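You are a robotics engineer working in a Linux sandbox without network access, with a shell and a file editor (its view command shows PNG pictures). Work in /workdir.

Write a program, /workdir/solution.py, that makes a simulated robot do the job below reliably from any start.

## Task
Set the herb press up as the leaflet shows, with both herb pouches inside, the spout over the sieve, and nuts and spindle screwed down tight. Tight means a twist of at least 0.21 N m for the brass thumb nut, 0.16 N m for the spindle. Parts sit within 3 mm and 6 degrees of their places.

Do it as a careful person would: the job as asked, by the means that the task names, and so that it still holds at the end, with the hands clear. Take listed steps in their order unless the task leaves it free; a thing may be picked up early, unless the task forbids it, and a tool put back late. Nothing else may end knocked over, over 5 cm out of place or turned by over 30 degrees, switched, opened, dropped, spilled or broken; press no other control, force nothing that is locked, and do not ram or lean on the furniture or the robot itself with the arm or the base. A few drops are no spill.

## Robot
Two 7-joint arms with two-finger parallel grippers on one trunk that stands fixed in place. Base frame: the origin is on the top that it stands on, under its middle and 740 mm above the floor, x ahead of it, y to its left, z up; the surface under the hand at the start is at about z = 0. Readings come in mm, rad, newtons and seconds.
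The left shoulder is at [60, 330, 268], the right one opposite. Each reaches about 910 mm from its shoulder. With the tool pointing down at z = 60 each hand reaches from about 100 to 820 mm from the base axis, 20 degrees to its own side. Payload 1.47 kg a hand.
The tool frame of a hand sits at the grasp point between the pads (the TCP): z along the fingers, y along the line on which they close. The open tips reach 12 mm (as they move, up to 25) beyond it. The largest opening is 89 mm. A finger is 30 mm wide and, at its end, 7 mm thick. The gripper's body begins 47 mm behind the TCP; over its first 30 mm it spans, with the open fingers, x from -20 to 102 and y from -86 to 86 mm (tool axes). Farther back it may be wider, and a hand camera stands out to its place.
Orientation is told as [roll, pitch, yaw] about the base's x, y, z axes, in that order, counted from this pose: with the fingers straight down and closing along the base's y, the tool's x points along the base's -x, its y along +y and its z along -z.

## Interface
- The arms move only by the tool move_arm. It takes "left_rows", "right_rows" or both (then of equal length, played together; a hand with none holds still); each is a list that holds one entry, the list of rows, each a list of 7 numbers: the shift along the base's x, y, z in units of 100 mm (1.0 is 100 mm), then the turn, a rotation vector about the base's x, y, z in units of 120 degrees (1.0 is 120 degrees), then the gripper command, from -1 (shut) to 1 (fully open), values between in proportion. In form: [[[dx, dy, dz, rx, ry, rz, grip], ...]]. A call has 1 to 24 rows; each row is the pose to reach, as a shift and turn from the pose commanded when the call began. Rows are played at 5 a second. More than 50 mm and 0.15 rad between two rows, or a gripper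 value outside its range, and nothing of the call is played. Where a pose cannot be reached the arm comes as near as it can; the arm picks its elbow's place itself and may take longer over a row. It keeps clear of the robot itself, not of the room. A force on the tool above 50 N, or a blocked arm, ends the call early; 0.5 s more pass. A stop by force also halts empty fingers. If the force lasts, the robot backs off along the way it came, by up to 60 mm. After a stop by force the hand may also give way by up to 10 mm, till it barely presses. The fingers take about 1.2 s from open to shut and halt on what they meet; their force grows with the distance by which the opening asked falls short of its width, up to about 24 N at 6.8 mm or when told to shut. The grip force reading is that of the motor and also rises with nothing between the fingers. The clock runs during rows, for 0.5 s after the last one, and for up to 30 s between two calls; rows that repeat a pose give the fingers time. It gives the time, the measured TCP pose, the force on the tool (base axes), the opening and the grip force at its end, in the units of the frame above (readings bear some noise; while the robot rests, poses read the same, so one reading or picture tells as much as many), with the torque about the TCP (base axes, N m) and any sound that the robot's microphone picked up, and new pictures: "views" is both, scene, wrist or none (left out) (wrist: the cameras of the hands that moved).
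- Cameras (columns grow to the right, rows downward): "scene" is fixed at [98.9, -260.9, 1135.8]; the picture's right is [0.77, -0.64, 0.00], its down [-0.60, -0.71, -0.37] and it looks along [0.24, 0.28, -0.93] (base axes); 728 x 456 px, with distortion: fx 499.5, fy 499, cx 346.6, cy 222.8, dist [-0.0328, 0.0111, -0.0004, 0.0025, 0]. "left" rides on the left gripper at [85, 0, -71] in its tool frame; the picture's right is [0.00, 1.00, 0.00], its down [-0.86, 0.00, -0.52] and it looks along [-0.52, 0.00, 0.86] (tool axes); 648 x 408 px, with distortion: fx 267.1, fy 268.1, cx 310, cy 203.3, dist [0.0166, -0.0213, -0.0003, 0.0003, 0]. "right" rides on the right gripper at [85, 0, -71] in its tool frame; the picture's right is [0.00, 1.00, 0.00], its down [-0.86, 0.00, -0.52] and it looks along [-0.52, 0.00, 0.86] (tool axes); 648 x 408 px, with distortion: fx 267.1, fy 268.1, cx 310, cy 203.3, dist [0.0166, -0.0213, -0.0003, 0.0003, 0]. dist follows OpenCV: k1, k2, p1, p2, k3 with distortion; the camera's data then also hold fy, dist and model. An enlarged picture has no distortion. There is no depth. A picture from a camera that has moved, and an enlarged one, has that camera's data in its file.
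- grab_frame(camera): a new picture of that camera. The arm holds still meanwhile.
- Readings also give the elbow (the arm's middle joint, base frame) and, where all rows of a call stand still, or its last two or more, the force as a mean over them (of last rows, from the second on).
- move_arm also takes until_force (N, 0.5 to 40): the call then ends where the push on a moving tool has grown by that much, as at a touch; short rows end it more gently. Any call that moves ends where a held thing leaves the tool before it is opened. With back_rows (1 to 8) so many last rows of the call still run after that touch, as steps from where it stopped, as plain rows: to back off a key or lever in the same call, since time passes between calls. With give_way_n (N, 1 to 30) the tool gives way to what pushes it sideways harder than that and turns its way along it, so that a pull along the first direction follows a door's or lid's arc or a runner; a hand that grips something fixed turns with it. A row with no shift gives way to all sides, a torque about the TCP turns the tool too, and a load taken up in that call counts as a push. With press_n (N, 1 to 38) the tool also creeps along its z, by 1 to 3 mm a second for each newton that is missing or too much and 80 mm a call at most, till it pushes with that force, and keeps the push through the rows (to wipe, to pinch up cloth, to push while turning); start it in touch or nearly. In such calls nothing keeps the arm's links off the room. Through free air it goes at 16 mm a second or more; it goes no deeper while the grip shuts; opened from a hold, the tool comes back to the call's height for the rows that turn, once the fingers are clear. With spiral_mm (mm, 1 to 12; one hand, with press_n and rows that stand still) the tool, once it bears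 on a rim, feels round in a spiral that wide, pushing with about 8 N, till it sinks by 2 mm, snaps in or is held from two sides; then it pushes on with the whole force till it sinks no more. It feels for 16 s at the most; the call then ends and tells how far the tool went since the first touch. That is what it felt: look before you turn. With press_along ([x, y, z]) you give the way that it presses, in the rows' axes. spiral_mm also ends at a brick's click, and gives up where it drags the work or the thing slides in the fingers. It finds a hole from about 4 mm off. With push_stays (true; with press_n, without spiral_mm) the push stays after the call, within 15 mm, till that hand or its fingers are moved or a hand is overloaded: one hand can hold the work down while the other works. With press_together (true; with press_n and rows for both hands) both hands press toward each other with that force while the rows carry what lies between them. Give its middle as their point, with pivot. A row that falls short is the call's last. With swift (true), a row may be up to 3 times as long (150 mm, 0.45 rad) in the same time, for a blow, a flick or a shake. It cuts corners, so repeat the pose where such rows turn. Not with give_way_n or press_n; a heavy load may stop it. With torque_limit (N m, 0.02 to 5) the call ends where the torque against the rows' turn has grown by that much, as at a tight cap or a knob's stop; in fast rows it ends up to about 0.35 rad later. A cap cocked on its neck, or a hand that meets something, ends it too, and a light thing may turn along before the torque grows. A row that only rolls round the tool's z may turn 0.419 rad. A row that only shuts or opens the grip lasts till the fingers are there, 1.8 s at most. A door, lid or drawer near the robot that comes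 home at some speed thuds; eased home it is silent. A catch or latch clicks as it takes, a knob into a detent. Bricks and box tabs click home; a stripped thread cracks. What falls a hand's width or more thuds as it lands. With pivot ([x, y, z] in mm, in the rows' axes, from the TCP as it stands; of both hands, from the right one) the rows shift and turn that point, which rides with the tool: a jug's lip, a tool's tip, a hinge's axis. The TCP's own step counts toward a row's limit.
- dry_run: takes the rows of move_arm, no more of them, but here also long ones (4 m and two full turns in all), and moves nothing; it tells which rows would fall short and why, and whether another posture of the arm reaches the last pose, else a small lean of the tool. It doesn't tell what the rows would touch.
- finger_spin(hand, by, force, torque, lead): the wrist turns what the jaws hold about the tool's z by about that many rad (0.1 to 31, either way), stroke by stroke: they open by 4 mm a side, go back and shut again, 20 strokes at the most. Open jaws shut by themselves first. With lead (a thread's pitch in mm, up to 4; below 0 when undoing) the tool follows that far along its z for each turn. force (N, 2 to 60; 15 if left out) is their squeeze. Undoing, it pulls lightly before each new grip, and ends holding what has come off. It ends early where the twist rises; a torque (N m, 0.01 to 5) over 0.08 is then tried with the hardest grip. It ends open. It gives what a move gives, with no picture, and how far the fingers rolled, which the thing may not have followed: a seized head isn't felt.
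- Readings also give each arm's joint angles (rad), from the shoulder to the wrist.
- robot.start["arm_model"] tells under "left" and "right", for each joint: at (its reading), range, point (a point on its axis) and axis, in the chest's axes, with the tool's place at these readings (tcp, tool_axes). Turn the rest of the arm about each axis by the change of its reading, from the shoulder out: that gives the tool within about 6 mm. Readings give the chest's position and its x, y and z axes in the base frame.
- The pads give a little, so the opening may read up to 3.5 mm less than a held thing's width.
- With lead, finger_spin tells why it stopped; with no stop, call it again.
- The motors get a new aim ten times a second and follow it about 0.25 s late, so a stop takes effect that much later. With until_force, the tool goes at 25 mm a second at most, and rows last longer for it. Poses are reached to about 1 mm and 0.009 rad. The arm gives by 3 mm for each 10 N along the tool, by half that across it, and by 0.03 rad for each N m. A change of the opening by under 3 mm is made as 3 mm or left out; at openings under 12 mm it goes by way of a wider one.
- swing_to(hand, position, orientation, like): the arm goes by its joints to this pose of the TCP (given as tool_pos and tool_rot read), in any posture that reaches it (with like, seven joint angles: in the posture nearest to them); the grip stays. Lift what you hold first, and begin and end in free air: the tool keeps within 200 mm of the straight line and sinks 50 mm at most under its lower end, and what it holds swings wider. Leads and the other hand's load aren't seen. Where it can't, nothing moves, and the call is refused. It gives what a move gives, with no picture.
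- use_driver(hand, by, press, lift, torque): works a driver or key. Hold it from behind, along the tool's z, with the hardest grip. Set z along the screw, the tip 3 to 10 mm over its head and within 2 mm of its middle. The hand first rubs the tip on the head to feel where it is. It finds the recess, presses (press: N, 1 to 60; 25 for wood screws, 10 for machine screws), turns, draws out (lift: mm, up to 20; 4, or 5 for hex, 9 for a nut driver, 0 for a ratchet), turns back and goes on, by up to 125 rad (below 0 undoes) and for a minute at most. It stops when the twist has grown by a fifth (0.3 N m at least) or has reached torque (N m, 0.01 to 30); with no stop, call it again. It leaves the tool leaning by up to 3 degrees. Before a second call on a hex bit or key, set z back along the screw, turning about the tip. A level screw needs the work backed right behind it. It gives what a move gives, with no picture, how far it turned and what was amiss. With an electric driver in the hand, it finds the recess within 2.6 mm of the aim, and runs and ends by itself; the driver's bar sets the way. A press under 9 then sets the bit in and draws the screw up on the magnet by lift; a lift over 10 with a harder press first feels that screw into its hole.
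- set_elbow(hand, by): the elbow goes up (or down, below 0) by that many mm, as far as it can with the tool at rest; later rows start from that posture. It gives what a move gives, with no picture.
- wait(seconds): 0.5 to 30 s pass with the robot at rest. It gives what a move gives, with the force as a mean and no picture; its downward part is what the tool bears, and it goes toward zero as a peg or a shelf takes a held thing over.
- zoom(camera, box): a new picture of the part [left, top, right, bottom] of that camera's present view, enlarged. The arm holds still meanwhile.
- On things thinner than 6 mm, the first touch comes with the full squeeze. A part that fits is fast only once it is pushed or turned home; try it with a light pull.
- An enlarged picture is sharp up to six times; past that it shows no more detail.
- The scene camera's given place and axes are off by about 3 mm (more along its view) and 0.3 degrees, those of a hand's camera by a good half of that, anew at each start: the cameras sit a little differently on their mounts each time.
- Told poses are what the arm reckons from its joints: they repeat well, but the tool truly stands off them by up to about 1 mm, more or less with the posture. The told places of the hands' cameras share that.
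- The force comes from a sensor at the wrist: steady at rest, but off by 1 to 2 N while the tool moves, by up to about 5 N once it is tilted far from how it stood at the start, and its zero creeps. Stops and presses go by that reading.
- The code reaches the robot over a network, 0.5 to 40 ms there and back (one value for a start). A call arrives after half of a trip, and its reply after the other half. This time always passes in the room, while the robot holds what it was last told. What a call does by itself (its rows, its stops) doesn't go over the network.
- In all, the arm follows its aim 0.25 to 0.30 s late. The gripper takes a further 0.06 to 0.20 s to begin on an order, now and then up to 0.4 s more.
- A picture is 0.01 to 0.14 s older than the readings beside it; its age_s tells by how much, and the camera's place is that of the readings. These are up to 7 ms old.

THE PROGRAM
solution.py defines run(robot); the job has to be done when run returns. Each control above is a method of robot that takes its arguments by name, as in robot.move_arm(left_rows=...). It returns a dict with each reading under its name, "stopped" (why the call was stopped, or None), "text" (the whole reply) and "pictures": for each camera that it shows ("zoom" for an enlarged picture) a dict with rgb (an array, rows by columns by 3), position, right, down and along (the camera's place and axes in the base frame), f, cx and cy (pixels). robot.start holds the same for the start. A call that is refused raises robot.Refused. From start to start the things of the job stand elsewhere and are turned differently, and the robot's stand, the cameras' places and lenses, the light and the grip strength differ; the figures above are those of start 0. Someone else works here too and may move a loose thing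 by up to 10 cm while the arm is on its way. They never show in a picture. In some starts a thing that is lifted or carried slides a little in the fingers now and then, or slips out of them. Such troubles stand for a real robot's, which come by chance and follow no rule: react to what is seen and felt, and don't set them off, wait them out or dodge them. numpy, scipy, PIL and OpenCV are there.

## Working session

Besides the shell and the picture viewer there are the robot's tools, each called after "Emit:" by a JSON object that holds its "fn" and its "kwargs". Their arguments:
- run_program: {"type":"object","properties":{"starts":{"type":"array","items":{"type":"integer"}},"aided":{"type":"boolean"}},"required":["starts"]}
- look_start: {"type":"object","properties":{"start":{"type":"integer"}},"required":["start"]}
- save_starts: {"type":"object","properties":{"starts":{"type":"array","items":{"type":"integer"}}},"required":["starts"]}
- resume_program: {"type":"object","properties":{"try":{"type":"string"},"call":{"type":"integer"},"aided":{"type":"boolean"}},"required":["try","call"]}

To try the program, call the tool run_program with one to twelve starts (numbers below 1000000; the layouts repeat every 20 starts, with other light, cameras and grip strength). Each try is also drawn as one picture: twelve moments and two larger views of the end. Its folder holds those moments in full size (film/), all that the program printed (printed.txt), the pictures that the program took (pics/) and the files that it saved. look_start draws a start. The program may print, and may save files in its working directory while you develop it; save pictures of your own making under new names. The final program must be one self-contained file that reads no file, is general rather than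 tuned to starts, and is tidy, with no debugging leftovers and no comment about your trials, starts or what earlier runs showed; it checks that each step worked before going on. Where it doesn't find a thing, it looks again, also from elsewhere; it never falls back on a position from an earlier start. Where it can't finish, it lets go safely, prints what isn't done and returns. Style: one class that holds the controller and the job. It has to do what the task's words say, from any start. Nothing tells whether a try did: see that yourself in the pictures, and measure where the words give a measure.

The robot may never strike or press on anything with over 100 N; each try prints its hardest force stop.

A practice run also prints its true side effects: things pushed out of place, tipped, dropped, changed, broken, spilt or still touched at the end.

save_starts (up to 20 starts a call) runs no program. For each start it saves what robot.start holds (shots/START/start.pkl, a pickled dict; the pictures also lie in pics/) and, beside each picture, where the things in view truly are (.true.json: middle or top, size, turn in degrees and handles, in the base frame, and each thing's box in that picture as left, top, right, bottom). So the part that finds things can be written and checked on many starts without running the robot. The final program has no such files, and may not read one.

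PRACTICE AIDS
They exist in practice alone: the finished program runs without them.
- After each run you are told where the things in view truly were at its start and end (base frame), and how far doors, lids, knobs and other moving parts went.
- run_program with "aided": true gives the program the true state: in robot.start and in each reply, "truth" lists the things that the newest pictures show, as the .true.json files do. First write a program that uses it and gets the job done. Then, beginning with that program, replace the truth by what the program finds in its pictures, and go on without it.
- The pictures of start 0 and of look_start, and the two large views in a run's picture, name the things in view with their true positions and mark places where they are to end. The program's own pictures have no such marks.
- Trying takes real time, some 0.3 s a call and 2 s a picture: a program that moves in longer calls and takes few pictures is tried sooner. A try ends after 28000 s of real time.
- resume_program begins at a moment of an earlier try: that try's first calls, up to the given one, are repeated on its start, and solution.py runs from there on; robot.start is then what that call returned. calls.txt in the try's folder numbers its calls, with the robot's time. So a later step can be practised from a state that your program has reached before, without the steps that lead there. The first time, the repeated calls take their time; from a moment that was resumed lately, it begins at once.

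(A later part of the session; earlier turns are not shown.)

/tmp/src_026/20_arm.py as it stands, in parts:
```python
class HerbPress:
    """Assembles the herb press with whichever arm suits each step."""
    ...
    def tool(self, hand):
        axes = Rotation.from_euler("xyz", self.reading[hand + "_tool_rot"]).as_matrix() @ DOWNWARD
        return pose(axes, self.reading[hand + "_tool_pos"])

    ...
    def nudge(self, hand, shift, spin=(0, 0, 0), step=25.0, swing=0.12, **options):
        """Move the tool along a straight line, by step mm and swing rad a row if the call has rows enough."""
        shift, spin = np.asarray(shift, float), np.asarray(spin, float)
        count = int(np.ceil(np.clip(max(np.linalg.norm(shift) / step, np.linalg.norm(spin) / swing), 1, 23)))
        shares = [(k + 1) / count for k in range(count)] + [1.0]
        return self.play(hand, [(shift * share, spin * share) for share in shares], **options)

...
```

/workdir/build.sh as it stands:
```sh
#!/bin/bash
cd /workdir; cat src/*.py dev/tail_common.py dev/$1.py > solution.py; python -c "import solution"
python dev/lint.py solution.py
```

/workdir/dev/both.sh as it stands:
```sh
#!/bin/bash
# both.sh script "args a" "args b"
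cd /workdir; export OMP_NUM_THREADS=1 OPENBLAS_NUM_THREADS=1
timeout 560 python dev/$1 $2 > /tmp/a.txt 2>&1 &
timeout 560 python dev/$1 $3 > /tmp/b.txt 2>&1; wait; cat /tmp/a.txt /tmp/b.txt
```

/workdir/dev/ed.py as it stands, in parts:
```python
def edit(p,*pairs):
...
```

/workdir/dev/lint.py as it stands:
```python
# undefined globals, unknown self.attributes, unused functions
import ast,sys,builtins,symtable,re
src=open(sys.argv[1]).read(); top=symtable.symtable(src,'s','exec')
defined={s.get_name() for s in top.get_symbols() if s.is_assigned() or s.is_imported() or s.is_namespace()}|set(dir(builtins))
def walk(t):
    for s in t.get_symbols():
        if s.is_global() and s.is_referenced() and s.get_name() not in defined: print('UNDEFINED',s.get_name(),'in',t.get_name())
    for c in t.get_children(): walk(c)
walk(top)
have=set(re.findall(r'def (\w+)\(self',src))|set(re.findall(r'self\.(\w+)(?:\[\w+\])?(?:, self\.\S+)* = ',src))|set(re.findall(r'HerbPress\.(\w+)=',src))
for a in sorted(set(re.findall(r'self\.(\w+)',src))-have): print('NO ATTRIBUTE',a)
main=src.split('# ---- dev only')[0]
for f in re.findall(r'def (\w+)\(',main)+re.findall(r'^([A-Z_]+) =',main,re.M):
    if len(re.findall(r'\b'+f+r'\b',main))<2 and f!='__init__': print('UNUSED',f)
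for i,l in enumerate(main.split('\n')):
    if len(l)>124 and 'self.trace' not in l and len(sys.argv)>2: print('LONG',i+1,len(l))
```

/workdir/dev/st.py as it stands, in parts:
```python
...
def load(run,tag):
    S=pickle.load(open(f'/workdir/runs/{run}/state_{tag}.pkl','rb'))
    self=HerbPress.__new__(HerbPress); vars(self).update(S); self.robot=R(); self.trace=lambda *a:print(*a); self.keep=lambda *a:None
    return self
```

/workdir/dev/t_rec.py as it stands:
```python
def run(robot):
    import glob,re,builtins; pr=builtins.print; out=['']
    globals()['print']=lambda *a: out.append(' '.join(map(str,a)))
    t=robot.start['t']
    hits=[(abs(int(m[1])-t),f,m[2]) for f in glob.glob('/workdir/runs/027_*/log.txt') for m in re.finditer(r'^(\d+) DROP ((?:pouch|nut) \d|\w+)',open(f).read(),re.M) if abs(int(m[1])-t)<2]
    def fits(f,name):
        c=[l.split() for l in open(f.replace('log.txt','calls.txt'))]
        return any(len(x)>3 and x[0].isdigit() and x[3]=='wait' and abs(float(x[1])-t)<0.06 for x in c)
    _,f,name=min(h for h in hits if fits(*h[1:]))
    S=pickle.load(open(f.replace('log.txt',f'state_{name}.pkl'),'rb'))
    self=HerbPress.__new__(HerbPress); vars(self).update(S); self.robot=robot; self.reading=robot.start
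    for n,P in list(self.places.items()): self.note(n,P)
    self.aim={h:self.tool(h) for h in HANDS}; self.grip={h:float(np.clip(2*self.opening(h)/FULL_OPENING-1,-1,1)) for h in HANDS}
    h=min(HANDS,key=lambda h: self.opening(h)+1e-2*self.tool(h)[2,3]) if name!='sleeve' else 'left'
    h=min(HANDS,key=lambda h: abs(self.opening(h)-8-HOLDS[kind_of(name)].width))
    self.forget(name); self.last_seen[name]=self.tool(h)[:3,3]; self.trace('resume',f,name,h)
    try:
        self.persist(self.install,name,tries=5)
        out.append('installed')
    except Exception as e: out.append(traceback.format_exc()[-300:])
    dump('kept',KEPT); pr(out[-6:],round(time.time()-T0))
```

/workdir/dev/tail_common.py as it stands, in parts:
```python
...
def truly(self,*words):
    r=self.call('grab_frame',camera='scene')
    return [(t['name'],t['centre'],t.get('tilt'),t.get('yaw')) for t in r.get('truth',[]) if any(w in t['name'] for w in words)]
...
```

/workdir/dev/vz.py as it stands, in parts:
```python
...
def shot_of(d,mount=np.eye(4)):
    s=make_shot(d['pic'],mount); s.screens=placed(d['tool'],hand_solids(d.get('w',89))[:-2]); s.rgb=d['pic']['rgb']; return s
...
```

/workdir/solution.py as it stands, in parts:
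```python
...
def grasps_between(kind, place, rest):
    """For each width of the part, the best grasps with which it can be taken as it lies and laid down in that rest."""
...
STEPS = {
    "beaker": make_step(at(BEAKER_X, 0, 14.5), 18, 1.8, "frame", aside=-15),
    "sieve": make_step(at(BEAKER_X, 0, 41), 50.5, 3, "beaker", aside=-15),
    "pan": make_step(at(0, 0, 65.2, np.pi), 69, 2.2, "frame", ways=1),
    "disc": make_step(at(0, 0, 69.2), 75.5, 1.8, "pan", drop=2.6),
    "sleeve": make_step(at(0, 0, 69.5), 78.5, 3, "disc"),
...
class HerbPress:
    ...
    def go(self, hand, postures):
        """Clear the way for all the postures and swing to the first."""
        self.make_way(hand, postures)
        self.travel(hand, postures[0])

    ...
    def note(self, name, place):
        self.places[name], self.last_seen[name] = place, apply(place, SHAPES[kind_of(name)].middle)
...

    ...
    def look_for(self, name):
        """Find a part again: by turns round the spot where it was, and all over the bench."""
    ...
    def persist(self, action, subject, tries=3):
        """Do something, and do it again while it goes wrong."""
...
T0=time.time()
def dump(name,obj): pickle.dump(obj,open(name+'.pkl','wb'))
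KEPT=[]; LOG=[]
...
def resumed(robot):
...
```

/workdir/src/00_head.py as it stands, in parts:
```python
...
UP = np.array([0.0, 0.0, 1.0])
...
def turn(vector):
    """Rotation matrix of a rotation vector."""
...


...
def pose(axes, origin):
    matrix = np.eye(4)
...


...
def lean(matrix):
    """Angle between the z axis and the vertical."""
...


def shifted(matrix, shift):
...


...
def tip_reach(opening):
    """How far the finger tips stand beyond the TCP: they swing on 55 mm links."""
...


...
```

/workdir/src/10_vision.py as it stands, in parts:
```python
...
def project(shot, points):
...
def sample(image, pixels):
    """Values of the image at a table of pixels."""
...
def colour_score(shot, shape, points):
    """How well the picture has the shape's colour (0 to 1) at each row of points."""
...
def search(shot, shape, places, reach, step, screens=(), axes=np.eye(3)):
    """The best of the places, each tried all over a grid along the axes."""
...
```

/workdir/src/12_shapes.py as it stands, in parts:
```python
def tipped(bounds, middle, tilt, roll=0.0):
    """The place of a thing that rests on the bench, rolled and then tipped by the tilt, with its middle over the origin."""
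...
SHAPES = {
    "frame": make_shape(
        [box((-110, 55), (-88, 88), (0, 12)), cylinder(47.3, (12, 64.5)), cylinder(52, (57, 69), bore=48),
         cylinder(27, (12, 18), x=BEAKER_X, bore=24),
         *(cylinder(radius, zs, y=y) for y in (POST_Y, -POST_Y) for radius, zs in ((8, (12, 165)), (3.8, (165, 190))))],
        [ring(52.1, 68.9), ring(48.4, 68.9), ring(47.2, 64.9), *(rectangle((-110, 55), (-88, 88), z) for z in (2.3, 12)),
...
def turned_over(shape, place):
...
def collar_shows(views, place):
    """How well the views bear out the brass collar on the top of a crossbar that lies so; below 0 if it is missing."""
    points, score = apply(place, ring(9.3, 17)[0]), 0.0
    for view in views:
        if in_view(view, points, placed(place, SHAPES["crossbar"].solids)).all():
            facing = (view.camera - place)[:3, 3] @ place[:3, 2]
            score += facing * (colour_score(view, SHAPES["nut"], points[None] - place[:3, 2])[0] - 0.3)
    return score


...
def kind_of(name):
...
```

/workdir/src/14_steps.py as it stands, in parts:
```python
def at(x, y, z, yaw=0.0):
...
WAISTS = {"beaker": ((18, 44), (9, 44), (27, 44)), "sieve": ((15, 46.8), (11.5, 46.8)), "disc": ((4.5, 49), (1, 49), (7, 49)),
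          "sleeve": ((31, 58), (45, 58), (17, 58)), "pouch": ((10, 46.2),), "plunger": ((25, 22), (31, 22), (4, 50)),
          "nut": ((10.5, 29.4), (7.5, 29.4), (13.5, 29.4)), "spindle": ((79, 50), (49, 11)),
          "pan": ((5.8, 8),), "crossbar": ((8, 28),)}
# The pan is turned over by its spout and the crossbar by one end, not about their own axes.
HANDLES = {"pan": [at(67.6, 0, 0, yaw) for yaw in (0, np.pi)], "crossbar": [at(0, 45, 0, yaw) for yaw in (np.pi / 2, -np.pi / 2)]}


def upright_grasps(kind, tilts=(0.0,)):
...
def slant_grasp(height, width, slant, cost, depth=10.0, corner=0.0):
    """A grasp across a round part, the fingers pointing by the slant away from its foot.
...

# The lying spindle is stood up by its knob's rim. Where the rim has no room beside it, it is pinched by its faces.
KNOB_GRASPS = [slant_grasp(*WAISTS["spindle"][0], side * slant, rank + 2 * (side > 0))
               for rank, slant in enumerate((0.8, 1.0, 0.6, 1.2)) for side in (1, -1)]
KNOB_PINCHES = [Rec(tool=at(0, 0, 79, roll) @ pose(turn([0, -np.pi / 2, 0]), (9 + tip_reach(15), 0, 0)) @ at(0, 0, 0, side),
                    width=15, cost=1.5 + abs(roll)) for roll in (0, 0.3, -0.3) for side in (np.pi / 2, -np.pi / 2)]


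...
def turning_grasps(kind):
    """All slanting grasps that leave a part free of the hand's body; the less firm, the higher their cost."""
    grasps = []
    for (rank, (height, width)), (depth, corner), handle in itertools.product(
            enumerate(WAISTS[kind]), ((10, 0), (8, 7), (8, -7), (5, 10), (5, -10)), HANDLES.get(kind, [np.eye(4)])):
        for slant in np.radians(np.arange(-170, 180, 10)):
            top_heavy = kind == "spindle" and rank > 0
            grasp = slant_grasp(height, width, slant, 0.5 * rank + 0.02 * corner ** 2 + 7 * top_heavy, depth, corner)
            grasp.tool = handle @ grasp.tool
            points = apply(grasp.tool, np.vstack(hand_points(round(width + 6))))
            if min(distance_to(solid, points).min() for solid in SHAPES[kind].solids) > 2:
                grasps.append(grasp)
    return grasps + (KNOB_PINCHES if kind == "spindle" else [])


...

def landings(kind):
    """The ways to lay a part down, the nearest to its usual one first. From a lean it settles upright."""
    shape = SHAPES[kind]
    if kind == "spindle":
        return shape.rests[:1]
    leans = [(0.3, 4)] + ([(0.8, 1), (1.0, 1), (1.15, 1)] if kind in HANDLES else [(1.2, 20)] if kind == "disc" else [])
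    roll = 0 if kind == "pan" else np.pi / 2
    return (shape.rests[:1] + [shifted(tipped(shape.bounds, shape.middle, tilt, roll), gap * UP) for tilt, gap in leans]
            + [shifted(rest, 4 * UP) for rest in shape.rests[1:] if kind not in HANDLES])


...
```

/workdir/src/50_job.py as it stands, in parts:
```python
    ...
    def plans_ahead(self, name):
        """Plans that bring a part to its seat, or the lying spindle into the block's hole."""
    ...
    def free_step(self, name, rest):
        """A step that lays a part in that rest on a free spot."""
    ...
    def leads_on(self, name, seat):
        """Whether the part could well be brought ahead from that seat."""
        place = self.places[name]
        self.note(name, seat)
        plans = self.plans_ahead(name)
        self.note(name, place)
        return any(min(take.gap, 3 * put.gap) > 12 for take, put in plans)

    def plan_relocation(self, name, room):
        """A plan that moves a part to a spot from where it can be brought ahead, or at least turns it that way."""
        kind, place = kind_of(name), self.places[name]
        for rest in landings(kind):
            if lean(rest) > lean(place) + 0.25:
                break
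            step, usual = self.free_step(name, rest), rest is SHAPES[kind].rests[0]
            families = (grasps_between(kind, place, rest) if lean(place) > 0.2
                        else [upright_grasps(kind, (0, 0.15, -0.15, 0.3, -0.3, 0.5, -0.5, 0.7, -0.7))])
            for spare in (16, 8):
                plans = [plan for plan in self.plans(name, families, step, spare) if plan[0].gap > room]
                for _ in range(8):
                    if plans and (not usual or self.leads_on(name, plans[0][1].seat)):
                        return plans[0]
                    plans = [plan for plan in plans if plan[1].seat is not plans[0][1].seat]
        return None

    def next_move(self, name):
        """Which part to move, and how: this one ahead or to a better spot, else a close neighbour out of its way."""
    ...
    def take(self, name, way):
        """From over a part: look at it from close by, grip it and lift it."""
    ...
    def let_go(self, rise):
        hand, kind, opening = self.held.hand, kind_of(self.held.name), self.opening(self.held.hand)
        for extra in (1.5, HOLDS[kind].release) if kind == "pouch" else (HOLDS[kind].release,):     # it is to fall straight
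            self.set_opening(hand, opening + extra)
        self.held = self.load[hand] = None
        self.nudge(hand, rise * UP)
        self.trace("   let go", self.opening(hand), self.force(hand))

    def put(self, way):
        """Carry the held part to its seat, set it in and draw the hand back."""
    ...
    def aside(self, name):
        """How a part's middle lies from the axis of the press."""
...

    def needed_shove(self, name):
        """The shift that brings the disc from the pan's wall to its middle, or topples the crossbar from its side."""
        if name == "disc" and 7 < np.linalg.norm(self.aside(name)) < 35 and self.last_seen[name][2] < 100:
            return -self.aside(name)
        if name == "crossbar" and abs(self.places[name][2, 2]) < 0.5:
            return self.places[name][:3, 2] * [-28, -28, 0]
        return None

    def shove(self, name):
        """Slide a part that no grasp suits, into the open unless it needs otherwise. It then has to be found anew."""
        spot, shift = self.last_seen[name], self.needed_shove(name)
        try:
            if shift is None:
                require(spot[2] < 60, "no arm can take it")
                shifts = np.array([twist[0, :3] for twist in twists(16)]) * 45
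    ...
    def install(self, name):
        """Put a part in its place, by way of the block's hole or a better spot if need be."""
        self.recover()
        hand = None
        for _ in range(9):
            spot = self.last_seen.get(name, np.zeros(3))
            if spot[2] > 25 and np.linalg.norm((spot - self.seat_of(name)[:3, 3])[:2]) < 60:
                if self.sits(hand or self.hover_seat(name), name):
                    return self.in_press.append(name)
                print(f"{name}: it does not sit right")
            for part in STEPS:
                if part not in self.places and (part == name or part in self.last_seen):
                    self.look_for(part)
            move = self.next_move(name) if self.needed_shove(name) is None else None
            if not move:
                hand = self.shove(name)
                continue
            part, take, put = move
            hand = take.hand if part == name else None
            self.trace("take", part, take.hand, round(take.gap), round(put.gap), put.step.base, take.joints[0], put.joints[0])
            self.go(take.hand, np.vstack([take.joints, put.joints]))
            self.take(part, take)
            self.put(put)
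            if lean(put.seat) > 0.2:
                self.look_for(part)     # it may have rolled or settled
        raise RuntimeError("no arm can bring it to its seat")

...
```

View /workdir/dev/a.png

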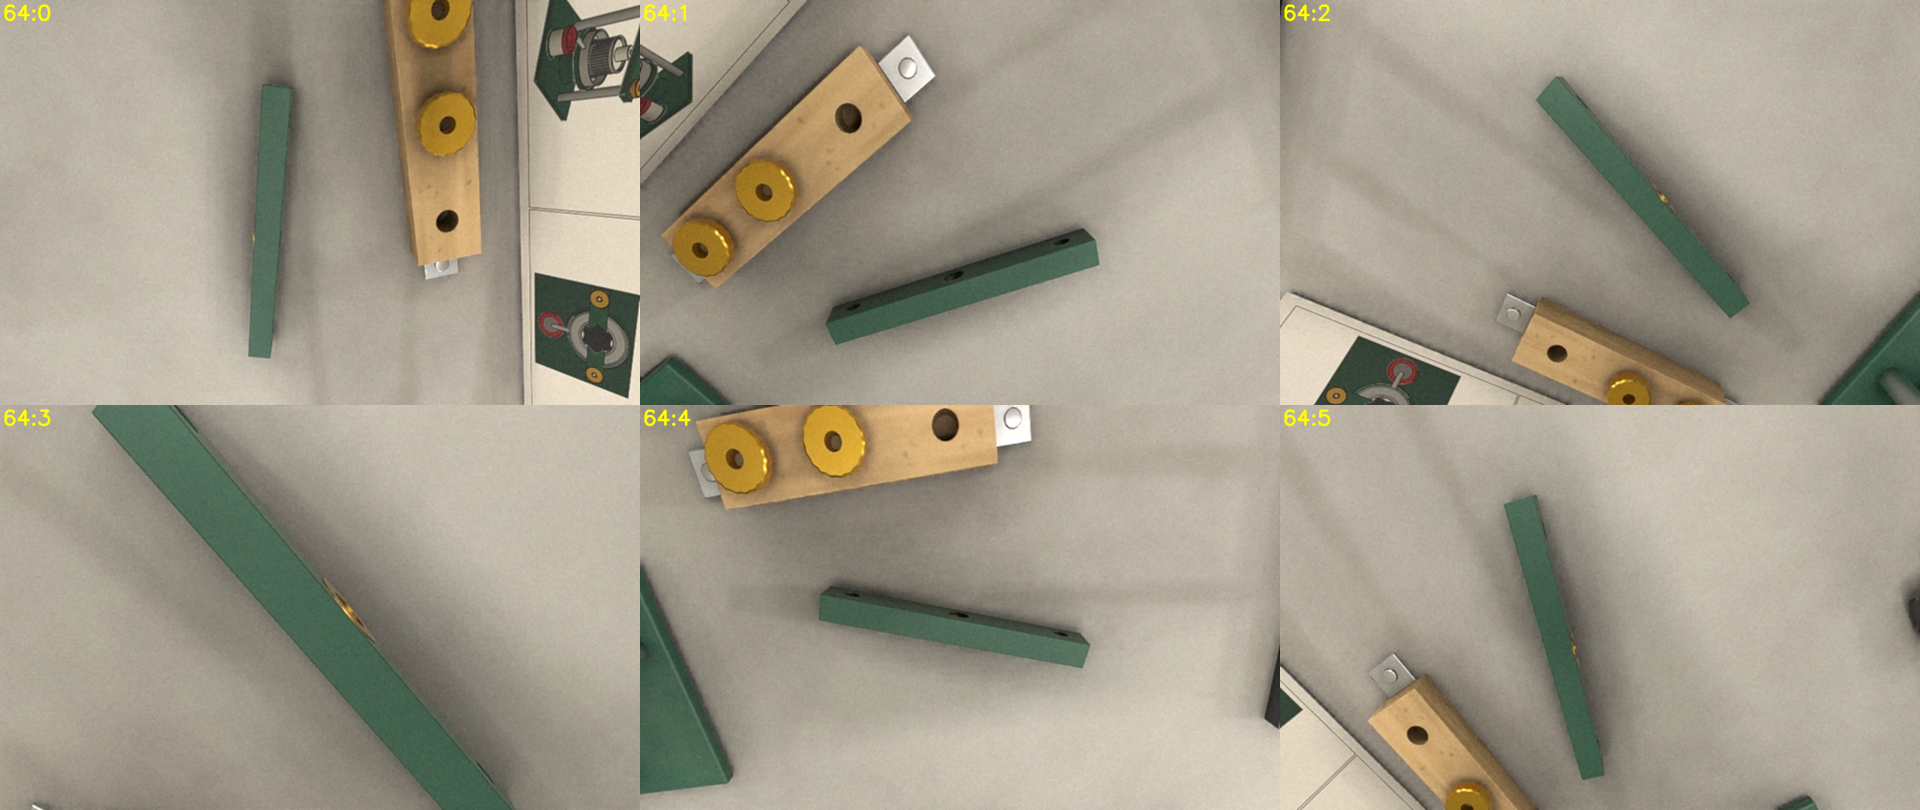

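```bash
cd /workdir && cp -r src /tmp/src_028 && cat > /tmp/e.py <<'EOF'
exec(open('/workdir/dev/ed.py').read())
edit('src/12_shapes.py',
('''            score += facing * (colour_score(view, SHAPES["nut"], points[None] - place[:3, 2])[0] - 0.3)
''','''            score += facing * (sample(view.colour, project(view, points[None] - place[:3, 2]))[..., 2].mean() - 0.27)
'''))
edit('src/14_steps.py',
('''# The lying spindle is stood up by its knob's rim. Where the rim has no room beside it, it is pinched by its faces.
KNOB_GRASPS = [slant_grasp(*WAISTS["spindle"][0], side * slant, rank + 2 * (side > 0))
               for rank, slant in enumerate((0.8, 1.0, 0.6, 1.2)) for side in (1, -1)]
KNOB_PINCHES = [Rec(tool=at(0, 0, 79, roll) @ pose(turn([0, -np.pi / 2, 0]), (9 + tip_reach(15), 0, 0)) @ at(0, 0, 0, side),
                    width=15, cost=1.5 + abs(roll)) for roll in (0, 0.3, -0.3) for side in (np.pi / 2, -np.pi / 2)]
''','''def pinches(height, width, short, rolls):
    """Grasps across a flat part's faces, from its edge, with the tips so far short of its axis."""
    return [Rec(tool=at(0, 0, height, roll) @ pose(turn([0, -np.pi / 2, 0]), (short + tip_reach(width), 0, 0))
                @ at(0, 0, 0, side), width=width, cost=1.5 + abs(roll)) for roll in rolls for side in (np.pi / 2, -np.pi / 2)]


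# The lying spindle is stood up by its knob's rim. Where the rim has no room beside it, it is pinched by its faces,
# and so is the crossbar when it lies on its side.
KNOB_GRASPS = [slant_grasp(*WAISTS["spindle"][0], side * slant, rank + 2 * (side > 0))
               for rank, slant in enumerate((0.8, 1.0, 0.6, 1.2)) for side in (1, -1)]
PINCHES = {"spindle": pinches(79, 15, 9, (0, 0.3, -0.3)), "crossbar": pinches(8, 16, 5, (0,))}
'''),
('''    return grasps + (KNOB_PINCHES if kind == "spindle" else [])''','''    return grasps + PINCHES.get(kind, [])'''),
('''    leans = [(0.3, 4)] + ([(0.8, 1), (1.0, 1), (1.15, 1)] if kind in HANDLES else [(1.2, 20)] if kind == "disc" else [])
    roll = 0 if kind == "pan" else np.pi / 2
    return (shape.rests[:1] + [shifted(tipped(shape.bounds, shape.middle, tilt, roll), gap * UP) for tilt, gap in leans]
            + [shifted(rest, 4 * UP) for rest in shape.rests[1:] if kind not in HANDLES])
''','''    leans = [shifted(tipped(shape.bounds, shape.middle, tilt, np.pi / 2 * quarters), gap * UP)
             for tilt, quarters, gap in LEANS.get(kind, [(0.3, 1, 4)])]
    return shape.rests[:1] + leans + [shifted(rest, 4 * UP) for rest in shape.rests[1:] if kind not in HANDLES]
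'''),
('''def landings(kind):''','''# Leans in which parts are let go: the tilt, by how many quarters they are rolled first, and the gap under them.
LEANS = {"pan": [(0.3, 0, 4), (0.8, 0, 1), (1.0, 0, 1), (1.15, 0, 1)], "disc": [(0.3, 1, 4), (1.2, 1, 20)],
         "crossbar": [(0.3, 1, 4), (0.78, 0, 1), (0.8, 1, 1), (1.0, 1, 1), (1.15, 1, 1)]}


def landings(kind):'''))
edit('src/50_job.py',
('''        self.held = self.load[hand] = None
        self.nudge(hand, rise * UP)
''','''        self.held = self.load[hand] = None
        if kind in HANDLES and lean(self.tool(hand)) < 2.6:      # it may lean on a finger
            self.nudge(hand, -20 * self.tool(hand)[:3, 2], step=4)
        self.nudge(hand, rise * UP)
'''),
('''    def needed_shove(self, name):
        """The shift that brings the disc from the pan's wall to its middle, or topples the crossbar from its side."""
        if name == "disc" and 7 < np.linalg.norm(self.aside(name)) < 35 and self.last_seen[name][2] < 100:
            return -self.aside(name)
        if name == "crossbar" and abs(self.places[name][2, 2]) < 0.5:
            return self.places[name][:3, 2] * [-28, -28, 0]
        return None

    def shove(self, name):
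        """Slide a part that no grasp suits, into the open unless it needs otherwise. It then has to be found anew."""
        spot, shift = self.last_seen[name], self.needed_shove(name)
        try:
            if shift is None:
''','''    def cornered(self, name):
        """Whether this is the disc, lying so near the pan's wall that no finger fits between."""
        return name == "disc" and 7 < np.linalg.norm(self.aside(name)) < 35 and self.last_seen[name][2] < 100

    def shove(self, name):
        """Slide a part that no grasp suits into the open, or the disc to the pan's middle. It then has to be found anew."""
        spot, shift = self.last_seen[name], -self.aside(name)
        try:
            if not self.cornered(name):
'''),
('''            move = self.next_move(name) if self.needed_shove(name) is None else None''','''            move = None if self.cornered(name) else self.next_move(name)'''),
('''        for _ in range(9):
            spot = self.last_seen.get''','''        for _ in range(7):
            spot = self.last_seen.get'''))
s=open('/workdir/dev/t_rec.py').read()
if 'Timeout' not in s:
    s='''class Timeout(BaseException): pass
_call=HerbPress.call
def call(self,name,**a):
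    if time.time()-T1[0]>LIMIT: raise Timeout()
    return _call(self,name,**a)
HerbPress.call=call; T1=[0]; LIMIT=480
'''+s.replace("    t=robot.start['t']\n","    t=robot.start['t']; T1[0]=time.time()\n").replace("except Exception as e: out.append(traceback.format_exc()[-300:])","except Timeout: out.append('TIMEOUT')\n    except Exception as e: out.append(traceback.format_exc()[-300:])")
    open('/workdir/dev/t_rec.py','w').write(s)
EOF
python /tmp/e.py; ./build.sh t_rec
cat > dev/pr6.py <<'EOF'
exec(open('/workdir/dev/vz.py').read())
K=pickle.load(open('/workdir/runs/028_start64/kept.pkl','rb'))
sh=SHAPES['crossbar']
for i in range(0,48,4):
    V=[shot_of(d,d['mount']) for d in K[i:i+3]]; P=K[i+3]['places'].get('crossbar')
    if P is None: continue
    P=P if P[0,2]<0 else turned_over(sh,P)
    print(i,[round(collar_shows(V,f),1) for f in (P,turned_over(sh,P))])
d=K[0]
del K
K=pickle.load(open('/workdir/runs/027_start64/kept.pkl','rb'))
V=[shot_of(d,d['mount']) for d in K[83:86]] if len(K)>86 else []
for i,d in enumerate(K[:12]):
    P=K[20]['places']['crossbar']; print([round(collar_shows([shot_of(d,d['mount'])],f),1) for f in (P,turned_over(sh,P))],end=' ')
EOF
python dev/pr6.py; cat dev/t_plan.py | head -40
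```

```text
0 [np.float64(-4.7), np.float64(-24.2)]
4 [np.float64(-6.5), np.float64(-15.0)]
8 [np.float64(-0.2), np.float64(-14.3)]
12 [np.float64(-4.2), np.float64(-17.4)]
16 [np.float64(0.1), np.float64(-20.3)]
20 [np.float64(11.2), np.float64(-17.9)]
24 [np.float64(-4.3), np.float64(-17.1)]
28 [np.float64(-6.9), np.float64(-11.6)]
32 [np.float64(1.4), np.float64(-24.3)]
36 [np.float64(-3.0), np.float64(-16.1)]
40 [np.float64(2.5), np.float64(-22.9)]
44 [np.float64(-3.3), np.float64(-12.4)]
[np.float64(203.0), 0.0] [0.0, 0.0] [np.float64(228.9), 0.0] [0.0, 0.0] [0.0, 0.0] [0.0, 0.0] [np.float64(129.8), 0.0] [0.0, 0.0] [0.0, 0.0] [0.0, 0.0] [0.0, 0.0] [0.0, 0.0] # offline: is there a plan for every part in every layout?
import sys,pickle,time; sys.path.insert(0,'/workdir'); sys.path.insert(0,'/workdir/dev')
from solution import *
from data import truth
class R: pass
def setup(n):
    r=R(); r.start=pickle.load(open(f'/workdir/shots/{n}/start.pkl','rb')); self=HerbPress(r); cnt={}
    self.trace=lambda *a:None
    for t in truth(n):
        k=t['kind']; c=t['c']; name=k
        if k in('pouch','nut'): cnt[k]=cnt.get(k,0)+1; name=f'{k} {cnt[k]}'
        if k=='spindle':
            if t['tilt']<20: P=at(c[0],c[1],4)
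            else:
                a=SPY(t); P=at(c[0]-35*np.cos(a),c[1]-35*np.sin(a),0,a)@SHAPES["spindle"].rests[0]
        elif k=='crossbar': P=at(c[0],c[1],0,t['yaw']+np.pi/2)
        elif k=='leaflet': P=at(c[0]-96,c[1],0,t['yaw']+np.pi/2)
        else: P=at(c[0],c[1],30 if k=='nut' else 0,t['yaw'])
        self.note(name,P)
    F=self.places['frame']; self.solids['room']=placed(F,ROOM); self.note('block',F@at(89.5,-290,0))
    if 'leaflet' not in self.places: self.note('leaflet',F@at(145,-270,0))
    # a robot that only swings
    def call(name,**a):
        assert name=='swing_to'; h=a['hand']; self.reading=dict(self.reading); self.reading[h+'_joint angles']=a['like']; self.reading[h+'_tool_pos']=a['position']; self.reading[h+'_tool_rot']=a['orientation']; self.swings+=1
        return {'stopped':None}
    self.call=call; self.swings=0; self.carry=lambda h,j:None
    return self
SPY=lambda t:t['yaw']+np.pi/2
def tour(self):
    out=[]; S=self.solids; F=self.places['frame']; self.snap=lambda *a:1
    self.solids={'mast':S['mast'],'room':[box((-2000, 2000), (480, 1200), (0, 2000))]}
    if not self.overview('right',-230,False): out.append('!!view0')
    self.solids.update(room=S['room'],frame=S['frame'])
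    for i,(h,y,near) in enumerate((('right',-230,True),('left',F[1,3]+270,False),('left',F[1,3]+270,True))):
        if not self.overview(h,y,near): out.append(f'!!view{i+1}')
    self.solids.update(leaflet=S['leaflet'],block=S['block'])
    for hand in HANDS:
        routes = [[F @ pose(yawed(a) @ DOWNWARD, (-15, 0, 250))] for a in np.arange(0, 6.2, 0.8)]
        joints=self.rate(hand, routes, self.opening(hand), alone=True)[0].joints[0].copy()
        for roll in np.array([2.1, 0, -2.1]) * np.copysign(1, self.joints(hand)[6]):
```

```bash
cd /workdir && cat > dev/t_plan2.py <<'EOF'
import sys,pickle,time; sys.path.insert(0,'/workdir')
from solution import *
name=sys.argv[1]; S=pickle.load(open(f'/workdir/runs/027_start64/state_{name}.pkl','rb'))
self=HerbPress.__new__(HerbPress); vars(self).update(S); self.trace=lambda *a:None
for n,P in list(self.places.items()): self.note(n,P)
sh=SHAPES[name]
for rest in sh.rests[1:]:
  for x,y,a in ((374,-338,2.8),(330,-250,1.0),(300,130,4),(520,100,0.3)):
    self.note(name,at(x,y,0,a)@rest); t0=time.time(); m=self.next_move(name)
    print(name,round(np.degrees(lean(rest))),x,y,round(time.time()-t0),m and (m[0],m[1].hand,round(m[1].gap),round(m[2].gap),'w',m[1].grasp.width,'seat tilt',round(np.degrees(lean(m[2].seat))),'tool leans',[round(180-np.degrees(lean(w.route[-1]))) for w in m[1:]]),flush=True)
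EOF
dev/both.sh t_plan2.py crossbar pan
```

```text
crossbar 90 374 -338 1 ('crossbar', 'right', 57, 17, 'w', 16, 'seat tilt', 45, 'tool leans', [0, 45])
crossbar 90 330 -250 1 ('crossbar', 'left', 52, 17, 'w', 16, 'seat tilt', 45, 'tool leans', [0, 45])
crossbar 90 300 130 1 ('crossbar', 'left', 32, 17, 'w', 16, 'seat tilt', 45, 'tool leans', [0, 45])
crossbar 90 520 100 1 ('crossbar', 'left', 64, 17, 'w', 16, 'seat tilt', 45, 'tool leans', [0, 45])
crossbar 180 374 -338 1 None
crossbar 180 330 -250 1 None
crossbar 180 300 130 1 None
crossbar 180 520 100 1 ('crossbar', 'left', 18, 42, 'w', 28, 'seat tilt', 57, 'tool leans', [60, 63])
pan 180 374 -338 1 ('crossbar', 'right', 14, 47, 'w', 28, 'seat tilt', 0, 'tool leans', [9, 9])
pan 180 330 -250 1 ('pan', 'left', 8, 27, 'w', 8, 'seat tilt', 57, 'tool leans', [60, 63])
pan 180 300 130 1 None
pan 180 520 100 5 ('disc', 'left', 21, 51, 'w', 49, 'seat tilt', 0, 'tool leans', [0, 0])
```

Emit:
{"fn": "resume_program", "kwargs": {"try": "027_start64", "call": 358, "aided": true}}

```text
start 64: the program ran to its end; ended at 683 s after 67 calls; force stops 0; side effects: none; picture: runs/029_start64/film.png
truly, at the start (base frame, mm): white beaker middle [513.0, 263.0, 18.0], turned -100.0 degrees; red sieve middle [425.0, 308.0, 11.0], turned -168.0 degrees; drip pan middle [378.0, 213.0, 12.0], turned -88.0 degrees; drain disc middle [506.0, 160.0, 5.0], turned -51.0 degrees; perforated sleeve middle [648.0, 80.0, 31.0], turned -28.0 degrees; herb pouch middle [176.0, -2.0, 10.0], turned -17.0 degrees; herb pouch middle [179.0, 209.0, 10.0], turned 81.0 degrees; white plunger middle [410.0, -277.0, 18.0], turned 74.0 degrees; green crossbar middle [332.0, -394.0, 8.0], turned -158.0 degrees; brass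 thumb nut middle [486.0, -245.0, 38.0], turned 90.0 degrees; brass thumb nut middle [486.0, -295.0, 38.0], turned 90.0 degrees; spindle middle [143.0, -238.0, 23.0], turned 94.0 degrees; press frame middle [369.0, -60.0, 95.0], turned -90.0 degrees; press leaflet middle [633.0, -316.0, 133.0], turned -88.0 degrees
truly, at the end (base frame, mm): white beaker middle [318.0, -60.0, 33.0], turned -20.0 degrees; red sieve middle [318.0, -59.0, 52.0], turned 132.0 degrees; drip pan middle [380.0, -60.0, 78.0], turned -91.0 degrees; perforated sleeve middle [396.0, -60.0, 101.0], turned -28.0 degrees; herb pouch middle [396.0, -58.0, 89.0], turned 74.0 degrees; herb pouch middle [396.0, -59.0, 109.0], turned 98.0 degrees; white plunger middle [396.0, -60.0, 137.0], turned 94.0 degrees; green crossbar middle [396.0, -60.0, 173.0], turned 90.0 degrees; brass thumb nut middle [486.0, -245.0, 38.0], turned 90.0 degrees; brass thumb nut middle [486.0, -295.0, 38.0], turned 90.0 degrees; spindle middle [143.0, -238.0, 23.0], turned 94.0 degrees; press frame middle [369.0, -60.0, 95.0], turned -90.0 degrees; stepped side middle [351.0, -689.0, 76.0], turned 0.0 degrees; yellow price strip middle [291.0, -685.0, 22.0], turned -90.0 degrees; stepped side middle [421.0, -689.0, 76.0], turned 0.0 degrees; blue header sign middle [491.0, -685.0, 47.0], turned -90.0 degrees
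['', 'installed'] 366
```

```bash
cd /workdir; grep -v "\[shot" runs/029_start64/log.txt | cut -c1-170 | head -50
```

```text
571 resume /workdir/runs/027_start64/log.txt crossbar right
587    propped [(array([ 374., -339.,   14.]), 90, 0.8, False), (array([ 374., -339.,   14.]), 90, 0.79, False), (array([ 374., -339.,   14.]), 90, 0.79, False)]
587 found crossbar [ 374.16 -338.58   13.91] 90 0.8
587    collar [-26, -5] [-0.95  0.32  0.  ]
587 take crossbar right 57 17 None [-0.03 -0.37  0.    2.73  0.    0.78  1.86] [-0.39 -0.25  0.    2.76  0.8   1.15  2.21]
595    seen [ 382.15 -341.22   13.88] [ 0.39 -0.12 -0.03] 1.571 0.84
600    seen [ 382.34 -341.16   12.92] [ 0.19  0.07 -0.96] 1.57 0.86
602    grip 15.9 22.0 [ 0.3 -0.1  0.4]
604    lifted 15.9 22.1 [ 0.3 -0.1 -2. ]
609    load [ 0.54 -0.07  0.05] [ 0.02 -0.05 -0.16] 0.91
612   call move_arm stopped in row 24 (right hand): the force on the tool changed by as much as was asked; the commanded pose now lies on the row's line, as far along as 
617    down [0. 0. 0.] [-0.19  0.08 -1.69] [ 1.4 -1.2 -1.4] 15.9
622    let go 26.7 [ 1.4 -1.2  0.4]
637    propped [(array([ 330., -278.,    8.]), 0, 0.81, False), (array([ 329., -278.,    8.]), 0, 0.81, False), (array([ 330., -278.,    8.]), 0, 0.81, False)]
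637 found crossbar [ 329.86 -278.2     7.7 ] 0 0.81
637    collar [680, 0] [ 0. -0.  1.]
637 take crossbar left 48 48 frame [ 1.15  0.8   0.    1.22 -0.    1.12  1.15] [ 0.8   0.24  0.    1.7  -0.    1.2  -0.77]
653    seen [ 331.06 -277.74   -0.48] [ 1.2   0.46 -0.18] 0.0 0.83
658    seen [ 331.04 -277.86   -0.51] [-0.01 -0.12 -0.04] 0.001 0.82
661    grip 28.1 22.0 [ 0.1 -0.6 -0.3]
663    lifted 28.1 22.4 [ 0.1 -0.3 -2.4]
673    load [-0.6   0.18  0.34] [-0.06  0.49  0.07] 0.75
673    frame [ 0.62 -0.43  0.21] 0.73
676   call move_arm stopped in row 24 (left hand): the force on the tool changed by as much as was asked; the commanded pose now lies on the row's line, as far along as t
681    down [0. 0. 0.] [-0.25  0.44 -0.85] [ 0.  -0.3 -2.5] 28.1
683    let go 38.9 [ 0.2 -0.3 -0.6]
683    frame [-0.34  0.28  0.05] 0.77
683    seated crossbar [ 0.4  -0.13 -0.25] [-0.4   0.03 -0.13] [0.76 0.68 0.72 1.  ]
```

```bash
cd /workdir && python - <<'EOF'
import glob,re
n=0
for f in sorted(glob.glob('/workdir/runs/0*/log.txt')):
    r=int(f.split('/')[3][:3])
    if r<14 or r>26: continue
    L=open(f).read().split('\n')
    if not L[0].split() or int(L[0].split()[0])>20 or any('will drop' in l for l in L[:3]): continue
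    n+=1
    for i,l in enumerate(L):
        if 'ERROR' in l and re.search('slipped|not show in the f',l):
            name=l.split('ERROR ')[1]; k=name.split()[0]
            nx=next((x for x in L[i+1:i+60] if 'found '+k in x or 'seated '+k in x),'')
            print(f.split('/')[3],l[:62].replace('ERROR ',''),'->',re.sub(' +',' ',nx)[:60])
print(n)
EOF
```

```text
017_start0 110 beaker it slipped while it was lifted -> 116 found beaker [230.82 109.12 17.96] 0 0.95
017_start0 286 pan it slipped while it was lifted -> 292 found pan [288.49 164.93 12.08] 0 0.79
019_start0 149 sieve it slipped while it was lifted -> 162 found sieve [267.1 265.7 10.43] 180 0.75
019_start13 198 pan it slipped while it was lifted -> 204 found pan [381.58 274.26 12.26] 0 0.69
019_start13 428 plunger it slipped over its seat -> 435 found plunger [391.76 237.58 18.17] 0 0.82
019_start16 286 pouch 1 it does not show in the fingers -> 332 seated pouch 1 29 29
019_start2 428 nut 1 it slipped while it was lifted -> 435 found nut 1 [ 413.81 -250.85 14.69] 90 0.7
019_start5 210 sleeve it slipped while it was lifted -> 216 found sleeve [296. 156.13 29.04] 90 0.71
019_start9 187 pan it slipped while it was lifted -> 192 found pan [296.43 193.84 12.17] 0 0.76
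020_start23 965 spindle it does not show in the fingers -> 1073 seated spindle [ 0.65 -0.95 16.37] [-0.26 0.04 1.34] 0.
020_start30 149 sieve it slipped while it was lifted -> 154 found sieve [526.84 49.98 10.66] 0 0.81
020_start30 506 plunger it slipped while it was lifted -> 511 found plunger [ 209.14 -247.15 18.03] 0 0.75
020_start35 880 spindle it does not show in the fingers -> 
020_start35 882 spindle it does not show in the fingers -> 
020_start35 885 spindle it does not show in the fingers -> 
020_start35 890 spindle it does not show in the fingers -> 
020_start35 895 spindle it does not show in the fingers -> 
020_start35 900 spindle it does not show in the fingers -> 
020_start35 904 spindle it does not show in the fingers -> 
020_start35 908 spindle it does not show in the fingers -> 
020_start36 382 crossbar it slipped while it was lifted -> 388 found crossbar [ 413.51 -362.08 7.95] 0 0.9
024_start42 266 sleeve it slipped while it was lifted -> 271 found sleeve [608.04 128.35 31.68] 0 0.87
024_start46 284 sleeve it slipped while it was lifted -> 290 found sleeve [ 342.29 -206.06 31.39] 0 0.89
024_start46 422 pouch 2 it does not show in the fingers -> 474 seated pouch 2 [-1.12 -0.16]
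024_start49 695 nut 1 it slipped while it was lifted -> 703 found nut 1 [ 383.68 -245.67 38.02] 0 0.9
50
```

```bash
cd /workdir && cat > /tmp/e.py <<'EOF'
exec(open('/workdir/dev/ed.py').read())
edit('src/14_steps.py',
('''    return shape.rests[:1] + leans + [shifted(rest, 4 * UP) for rest in shape.rests[1:] if kind not in HANDLES]
''','''    return shape.rests[:1] + leans + [shifted(rest, 4 * UP) for rest in shape.rests[1:]]
'''),
('''HANDLES = {"pan": [at(67.6, 0, 0, yaw) for yaw in (0, np.pi)], "crossbar": [at(0, 45, 0, yaw) for yaw in (np.pi / 2, -np.pi / 2)]}
''','''HANDLES = {"pan": [at(67.6, 0, 0, yaw) for yaw in (0, np.pi)],
           "crossbar": [at(0, 45, 0, yaw) for yaw in (np.pi / 2, -np.pi / 2)]}
'''))
edit('src/50_job.py',
('''        """Whether the part could well be brought ahead from that seat."""
        place = self.places[name]
        self.note(name, seat)
        plans = self.plans_ahead(name)
        self.note(name, place)
        return any(min(take.gap, 3 * put.gap) > 12 for take, put in plans)

    def plan_relocation(self, name, room):
        """A plan that moves a part to a spot from where it can be brought ahead, or at least turns it that way."""
        kind, place = kind_of(name), self.places[name]
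        for rest in landings(kind):
            if lean(rest) > lean(place) + 0.25:
                break
            step, usual = self.free_step(name, rest), rest is SHAPES[kind].rests[0]
''','''        """Whether the part could well be brought ahead from that seat, or be turned over if it is upside down there."""
        place = self.places[name]
        self.note(name, seat)
        plans = [self.plan_relocation(name, 5, -0.25)] if lean(seat) > 3 else self.plans_ahead(name)
        self.note(name, place)
        return any(min(take.gap, 3 * put.gap) > 12 for take, put in filter(None, plans))

    def plan_relocation(self, name, room, more_lean=0.25):
        """A plan that moves a part to a spot from where it can be brought ahead, or at least turns it that way."""
        kind, place = kind_of(name), self.places[name]
        for rest in landings(kind):
            if lean(rest) > lean(place) + more_lean:
                break
            step, steady = self.free_step(name, rest), rest is SHAPES[kind].rests[0] or lean(rest) > 3
'''),
('''if plans and (not usual or self.leads_on''','''if plans and (not steady or self.leads_on'''))
EOF
python /tmp/e.py; ./build.sh t_rec; dev/both.sh t_plan2.py crossbar pan
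```

```text
crossbar 90 374 -338 0 ('crossbar', 'right', 57, 17, 'w', 16, 'seat tilt', 45, 'tool leans', [0, 45])
crossbar 90 330 -250 1 ('crossbar', 'left', 52, 17, 'w', 16, 'seat tilt', 45, 'tool leans', [0, 45])
crossbar 90 300 130 1 ('crossbar', 'left', 32, 17, 'w', 16, 'seat tilt', 45, 'tool leans', [0, 45])
crossbar 90 520 100 1 ('crossbar', 'left', 64, 17, 'w', 16, 'seat tilt', 45, 'tool leans', [0, 45])
crossbar 180 374 -338 4 ('crossbar', 'right', 47, 51, 'w', 28, 'seat tilt', 180, 'tool leans', [10, 10])
crossbar 180 330 -250 4 ('crossbar', 'left', 37, 45, 'w', 28, 'seat tilt', 180, 'tool leans', [10, 10])
crossbar 180 300 130 4 ('crossbar', 'left', 44, 47, 'w', 28, 'seat tilt', 180, 'tool leans', [20, 20])
crossbar 180 520 100 1 ('crossbar', 'left', 18, 42, 'w', 28, 'seat tilt', 57, 'tool leans', [60, 63])
pan 180 374 -338 1 ('crossbar', 'right', 14, 47, 'w', 28, 'seat tilt', 0, 'tool leans', [9, 9])
pan 180 330 -250 1 ('pan', 'left', 8, 27, 'w', 8, 'seat tilt', 57, 'tool leans', [60, 63])
pan 180 300 130 5 ('pan', 'right', 41, 40, 'w', 8, 'seat tilt', 180, 'tool leans', [20, 20])
pan 180 520 100 5 ('disc', 'left', 21, 51, 'w', 49, 'seat tilt', 0, 'tool leans', [0, 0])
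```

```bash
cd /workdir && cat > dev/t_flip2.py <<'EOF'
class Timeout(BaseException): pass
_call=HerbPress.call
def call(self,name,**a):
    if time.time()-T1[0]>LIMIT: raise Timeout()
    return _call(self,name,**a)
HerbPress.call=call; T1=[0]; LIMIT=1100
def run(robot):
    import builtins; pr=builtins.print; out=['']
    globals()['print']=lambda *a: out.append(' '.join(map(str,a)))
    T1[0]=time.time(); self=resumed(robot); name=next(n for n in STEPS if n not in self.in_press); sh=SHAPES[name]
    try:
        if name=='crossbar': self.note(name,turned_over(sh,self.places[name]))
        else:
            rest=shifted(tipped(sh.bounds,sh.middle,np.pi-1.1,0),UP); G=grasps_between(name,self.places[name],rest)
            P=self.plans(name,G,self.free_step(name,rest)); self.trace('reverse',[len(g) for g in G],len(P))
            take,put=P[0]; self.go(take.hand,np.vstack([take.joints,put.joints])); self.take(name,take); self.put(put); self.look_for(name)
        self.persist(self.install,name,tries=4)
        out.append('installed')
    except Timeout: out.append('TIMEOUT')
    except Exception as e: out.append(traceback.format_exc()[-300:])
    dump('kept',KEPT); pr(out[-6:],round(time.time()-T0))
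EOF
./build.sh t_flip2; cat > dev/t_plan3.py <<'EOF'
import sys,pickle,time,glob; sys.path.insert(0,'/workdir')
from solution import *
name='pan'; sh=SHAPES[name]; rest=shifted(tipped(sh.bounds,sh.middle,np.pi-1.1,0),UP)
for f in sorted(glob.glob('/workdir/runs/027_*/state_pan.pkl')):
    S=pickle.load(open(f,'rb'))
    self=HerbPress.__new__(HerbPress); vars(self).update(S); self.trace=lambda *a:None
    for n,P in list(self.places.items()): self.note(n,P)
    G=grasps_between(name,self.places[name],rest); P=self.plans(name,G,self.free_step(name,rest)); print(f.split('/')[3],[len(g) for g in G],len(P),P and (round(P[0][0].gap),round(P[0][1].gap)))
EOF
python dev/t_plan3.py
```

```text
027_start64 [] 0 []
027_start65 [] 0 []
027_start66 [] 0 []
027_start68 [] 0 []
027_start69 [] 0 []
027_start70 [] 0 []
027_start71 [] 0 []
027_start73 [] 0 []
027_start74 [] 0 []
027_start75 [] 0 []
```

Emit:
{"fn": "resume_program", "kwargs": {"try": "027_start64", "call": 343, "aided": true}}

```text
start 64: the program ran to its end; ended at 677 s after 71 calls; force stops 0; side effects: none; picture: runs/030_start64/film.png
truly, at the start (base frame, mm): white beaker middle [513.0, 263.0, 18.0], turned -100.0 degrees; red sieve middle [425.0, 308.0, 11.0], turned -168.0 degrees; drip pan middle [378.0, 213.0, 12.0], turned -88.0 degrees; drain disc middle [506.0, 160.0, 5.0], turned -51.0 degrees; perforated sleeve middle [648.0, 80.0, 31.0], turned -28.0 degrees; herb pouch middle [176.0, -2.0, 10.0], turned -17.0 degrees; herb pouch middle [179.0, 209.0, 10.0], turned 81.0 degrees; white plunger middle [410.0, -277.0, 18.0], turned 74.0 degrees; green crossbar middle [332.0, -394.0, 8.0], turned -158.0 degrees; brass thumb nut middle [486.0, -245.0, 38.0], turned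 90.0 degrees; brass thumb nut middle [486.0, -295.0, 38.0], turned 90.0 degrees; spindle middle [143.0, -238.0, 23.0], turned 94.0 degrees; press frame middle [369.0, -60.0, 95.0], turned -90.0 degrees; press leaflet middle [633.0, -316.0, 133.0], turned -88.0 degrees
truly, at the end (base frame, mm): white beaker middle [318.0, -60.0, 33.0], turned -20.0 degrees; red sieve middle [318.0, -59.0, 52.0], turned 132.0 degrees; drip pan middle [380.0, -60.0, 78.0], turned -91.0 degrees; drain disc middle [396.0, -60.0, 74.0], turned -73.0 degrees; perforated sleeve middle [396.0, -60.0, 101.0], turned -28.0 degrees; herb pouch middle [396.0, -58.0, 89.0], turned 74.0 degrees; herb pouch middle [396.0, -59.0, 109.0], turned 98.0 degrees; white plunger middle [396.0, -60.0, 137.0], turned 94.0 degrees; green crossbar middle [396.0, -59.0, 173.0], turned -90.0 degrees; brass thumb nut middle [486.0, -245.0, 38.0], turned 90.0 degrees; brass thumb nut middle [486.0, -295.0, 38.0], turned 90.0 degrees; spindle middle [143.0, -238.0, 23.0], turned 94.0 degrees; press frame middle [369.0, -60.0, 95.0], turned -90.0 degrees; press leaflet middle [633.0, -316.0, 133.0], turned -88.0 degrees
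['', 'resumed /workdir/runs/027_start64/state_crossbar.pkl', 'crossbar: it slipped while it was lifted', 'installed'] 1794
```

```bash
cd /workdir; grep -v "\[shot" runs/030_start64/log.txt | cut -c1-170 | head -50
```

```text
550 take crossbar right 47 51 None [-0.1  -0.22  0.    2.63 -0.11  0.89  2.72] [ 0.98  0.71  0.    1.37 -0.19  1.11  1.86]
564    seen [ 331.95 -393.51   15.01] [-0.03 -0.67 -0.87] 3.138 0.85
569    seen [ 332.51 -393.36   14.66] [ 0.56  0.16 -0.36] 3.137 0.88
570    grip 28.1 21.7 [-0.4  0.2 -0.2]
572    lifted 28.1 21.3 [-0.1  0.  -2. ]
581    load [ 0.25 -0.25 -0.09] [ 0.01 -0.32 -0.12] 0.87
589    down [0. 0. 0.] [ 0.43  0.03 -2.9 ] [ 0.1  0.3 -2. ] 28.1
592    let go 38.3 [0.2 0.1 0. ]
605    propped [(array([470., 151.,   8.]), 0, 0.85, False), (array([470., 151.,   8.]), 0, 0.84, False), (array([470., 151.,   8.]), 0, 0.84, False)]
605 found crossbar [469.66 150.94   7.61] 0 0.85
605    collar [555, 0] [0. 0. 1.]
605 take crossbar right 48 48 frame [ 0.87  0.67  0.    1.45  0.    1.03 -1.51] [ 0.62 -0.01  0.    2.02  0.    1.14 -0.95]
615    seen [469.77 150.84  -0.85] [ 0.12 -0.1  -0.46] 0.0 0.85
620    seen [470.19 150.67  -1.01] [ 0.42 -0.17 -0.16] 0.001 0.82
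621    grip 28.1 22.5 [ 0.2 -0.2  0.3]
621   call move_arm stopped in row 5 (right hand): the held thing left the tool; the commanded pose is now the measured one
623 ERROR crossbar it slipped while it was lifted
627    let go 10.8 [ 0.  -0.3 -0.1]
644    propped [(array([470., 153.,   8.]), 0, 0.86, False), (array([472., 153.,   8.]), 0, 0.86, False), (array([470., 152.,   8.]), 0, 0.86, False)]
644 found crossbar [470.34 152.81   7.65] 0 0.86
644    collar [636, 0] [ 0. -0.  1.]
644 take crossbar right 48 48 frame [ 0.87  0.68  0.    1.44  0.    1.03 -1.49] [ 0.62 -0.01  0.    2.02  0.    1.14 -0.95]
653    seen [470.46 152.7   -0.81] [ 0.12 -0.11 -0.47] 0.0 0.84
658    seen [470.68 152.33  -0.82] [ 0.22 -0.37 -0.  ] 0.001 0.82
660    grip 28.1 21.8 [ 0.2 -0.6  0.1]
662    lifted 28.1 21.5 [ 0.2 -0.3 -1.8]
666    load [-0.24 -0.12 -0.34] [0.05 0.34 0.13] 0.81
666    frame [-1.07 -0.    0.23] 0.78
668   call move_arm stopped in row 24 (right hand): the force on the tool changed by as much as was asked; the commanded pose now lies on the row's line, as far along as 
674    down [0. 0. 0.] [ 0.38  0.05 -0.9 ] [ 0.3 -0.4 -1.8] 28.1
676    let go 38.9 [ 0.3 -0.2 -0.2]
676    frame [-0.16 -0.15  0.24] 0.77
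676    seated crossbar [ 0.64  1.23 -0.13] [0.75 0.02 0.11] [0.82 0.73 0.71 1.  ]
```

```bash
cd /workdir && cat >> dev/t_flip2.py <<'EOF'

_collar=collar_shows; SIGN=[-1]
def collar_shows(v,p): return SIGN[0]*_collar(v,p)
_put=HerbPress.put
def put(self,way):
    _put(self,way)
    if .5<lean(way.seat)<1.4: SIGN[0]=1; self.trace('FLIPPED',truly(self,'crossbar'))
HerbPress.put=put
EOF
./build.sh t_flip2
```

```text
(no output)
```

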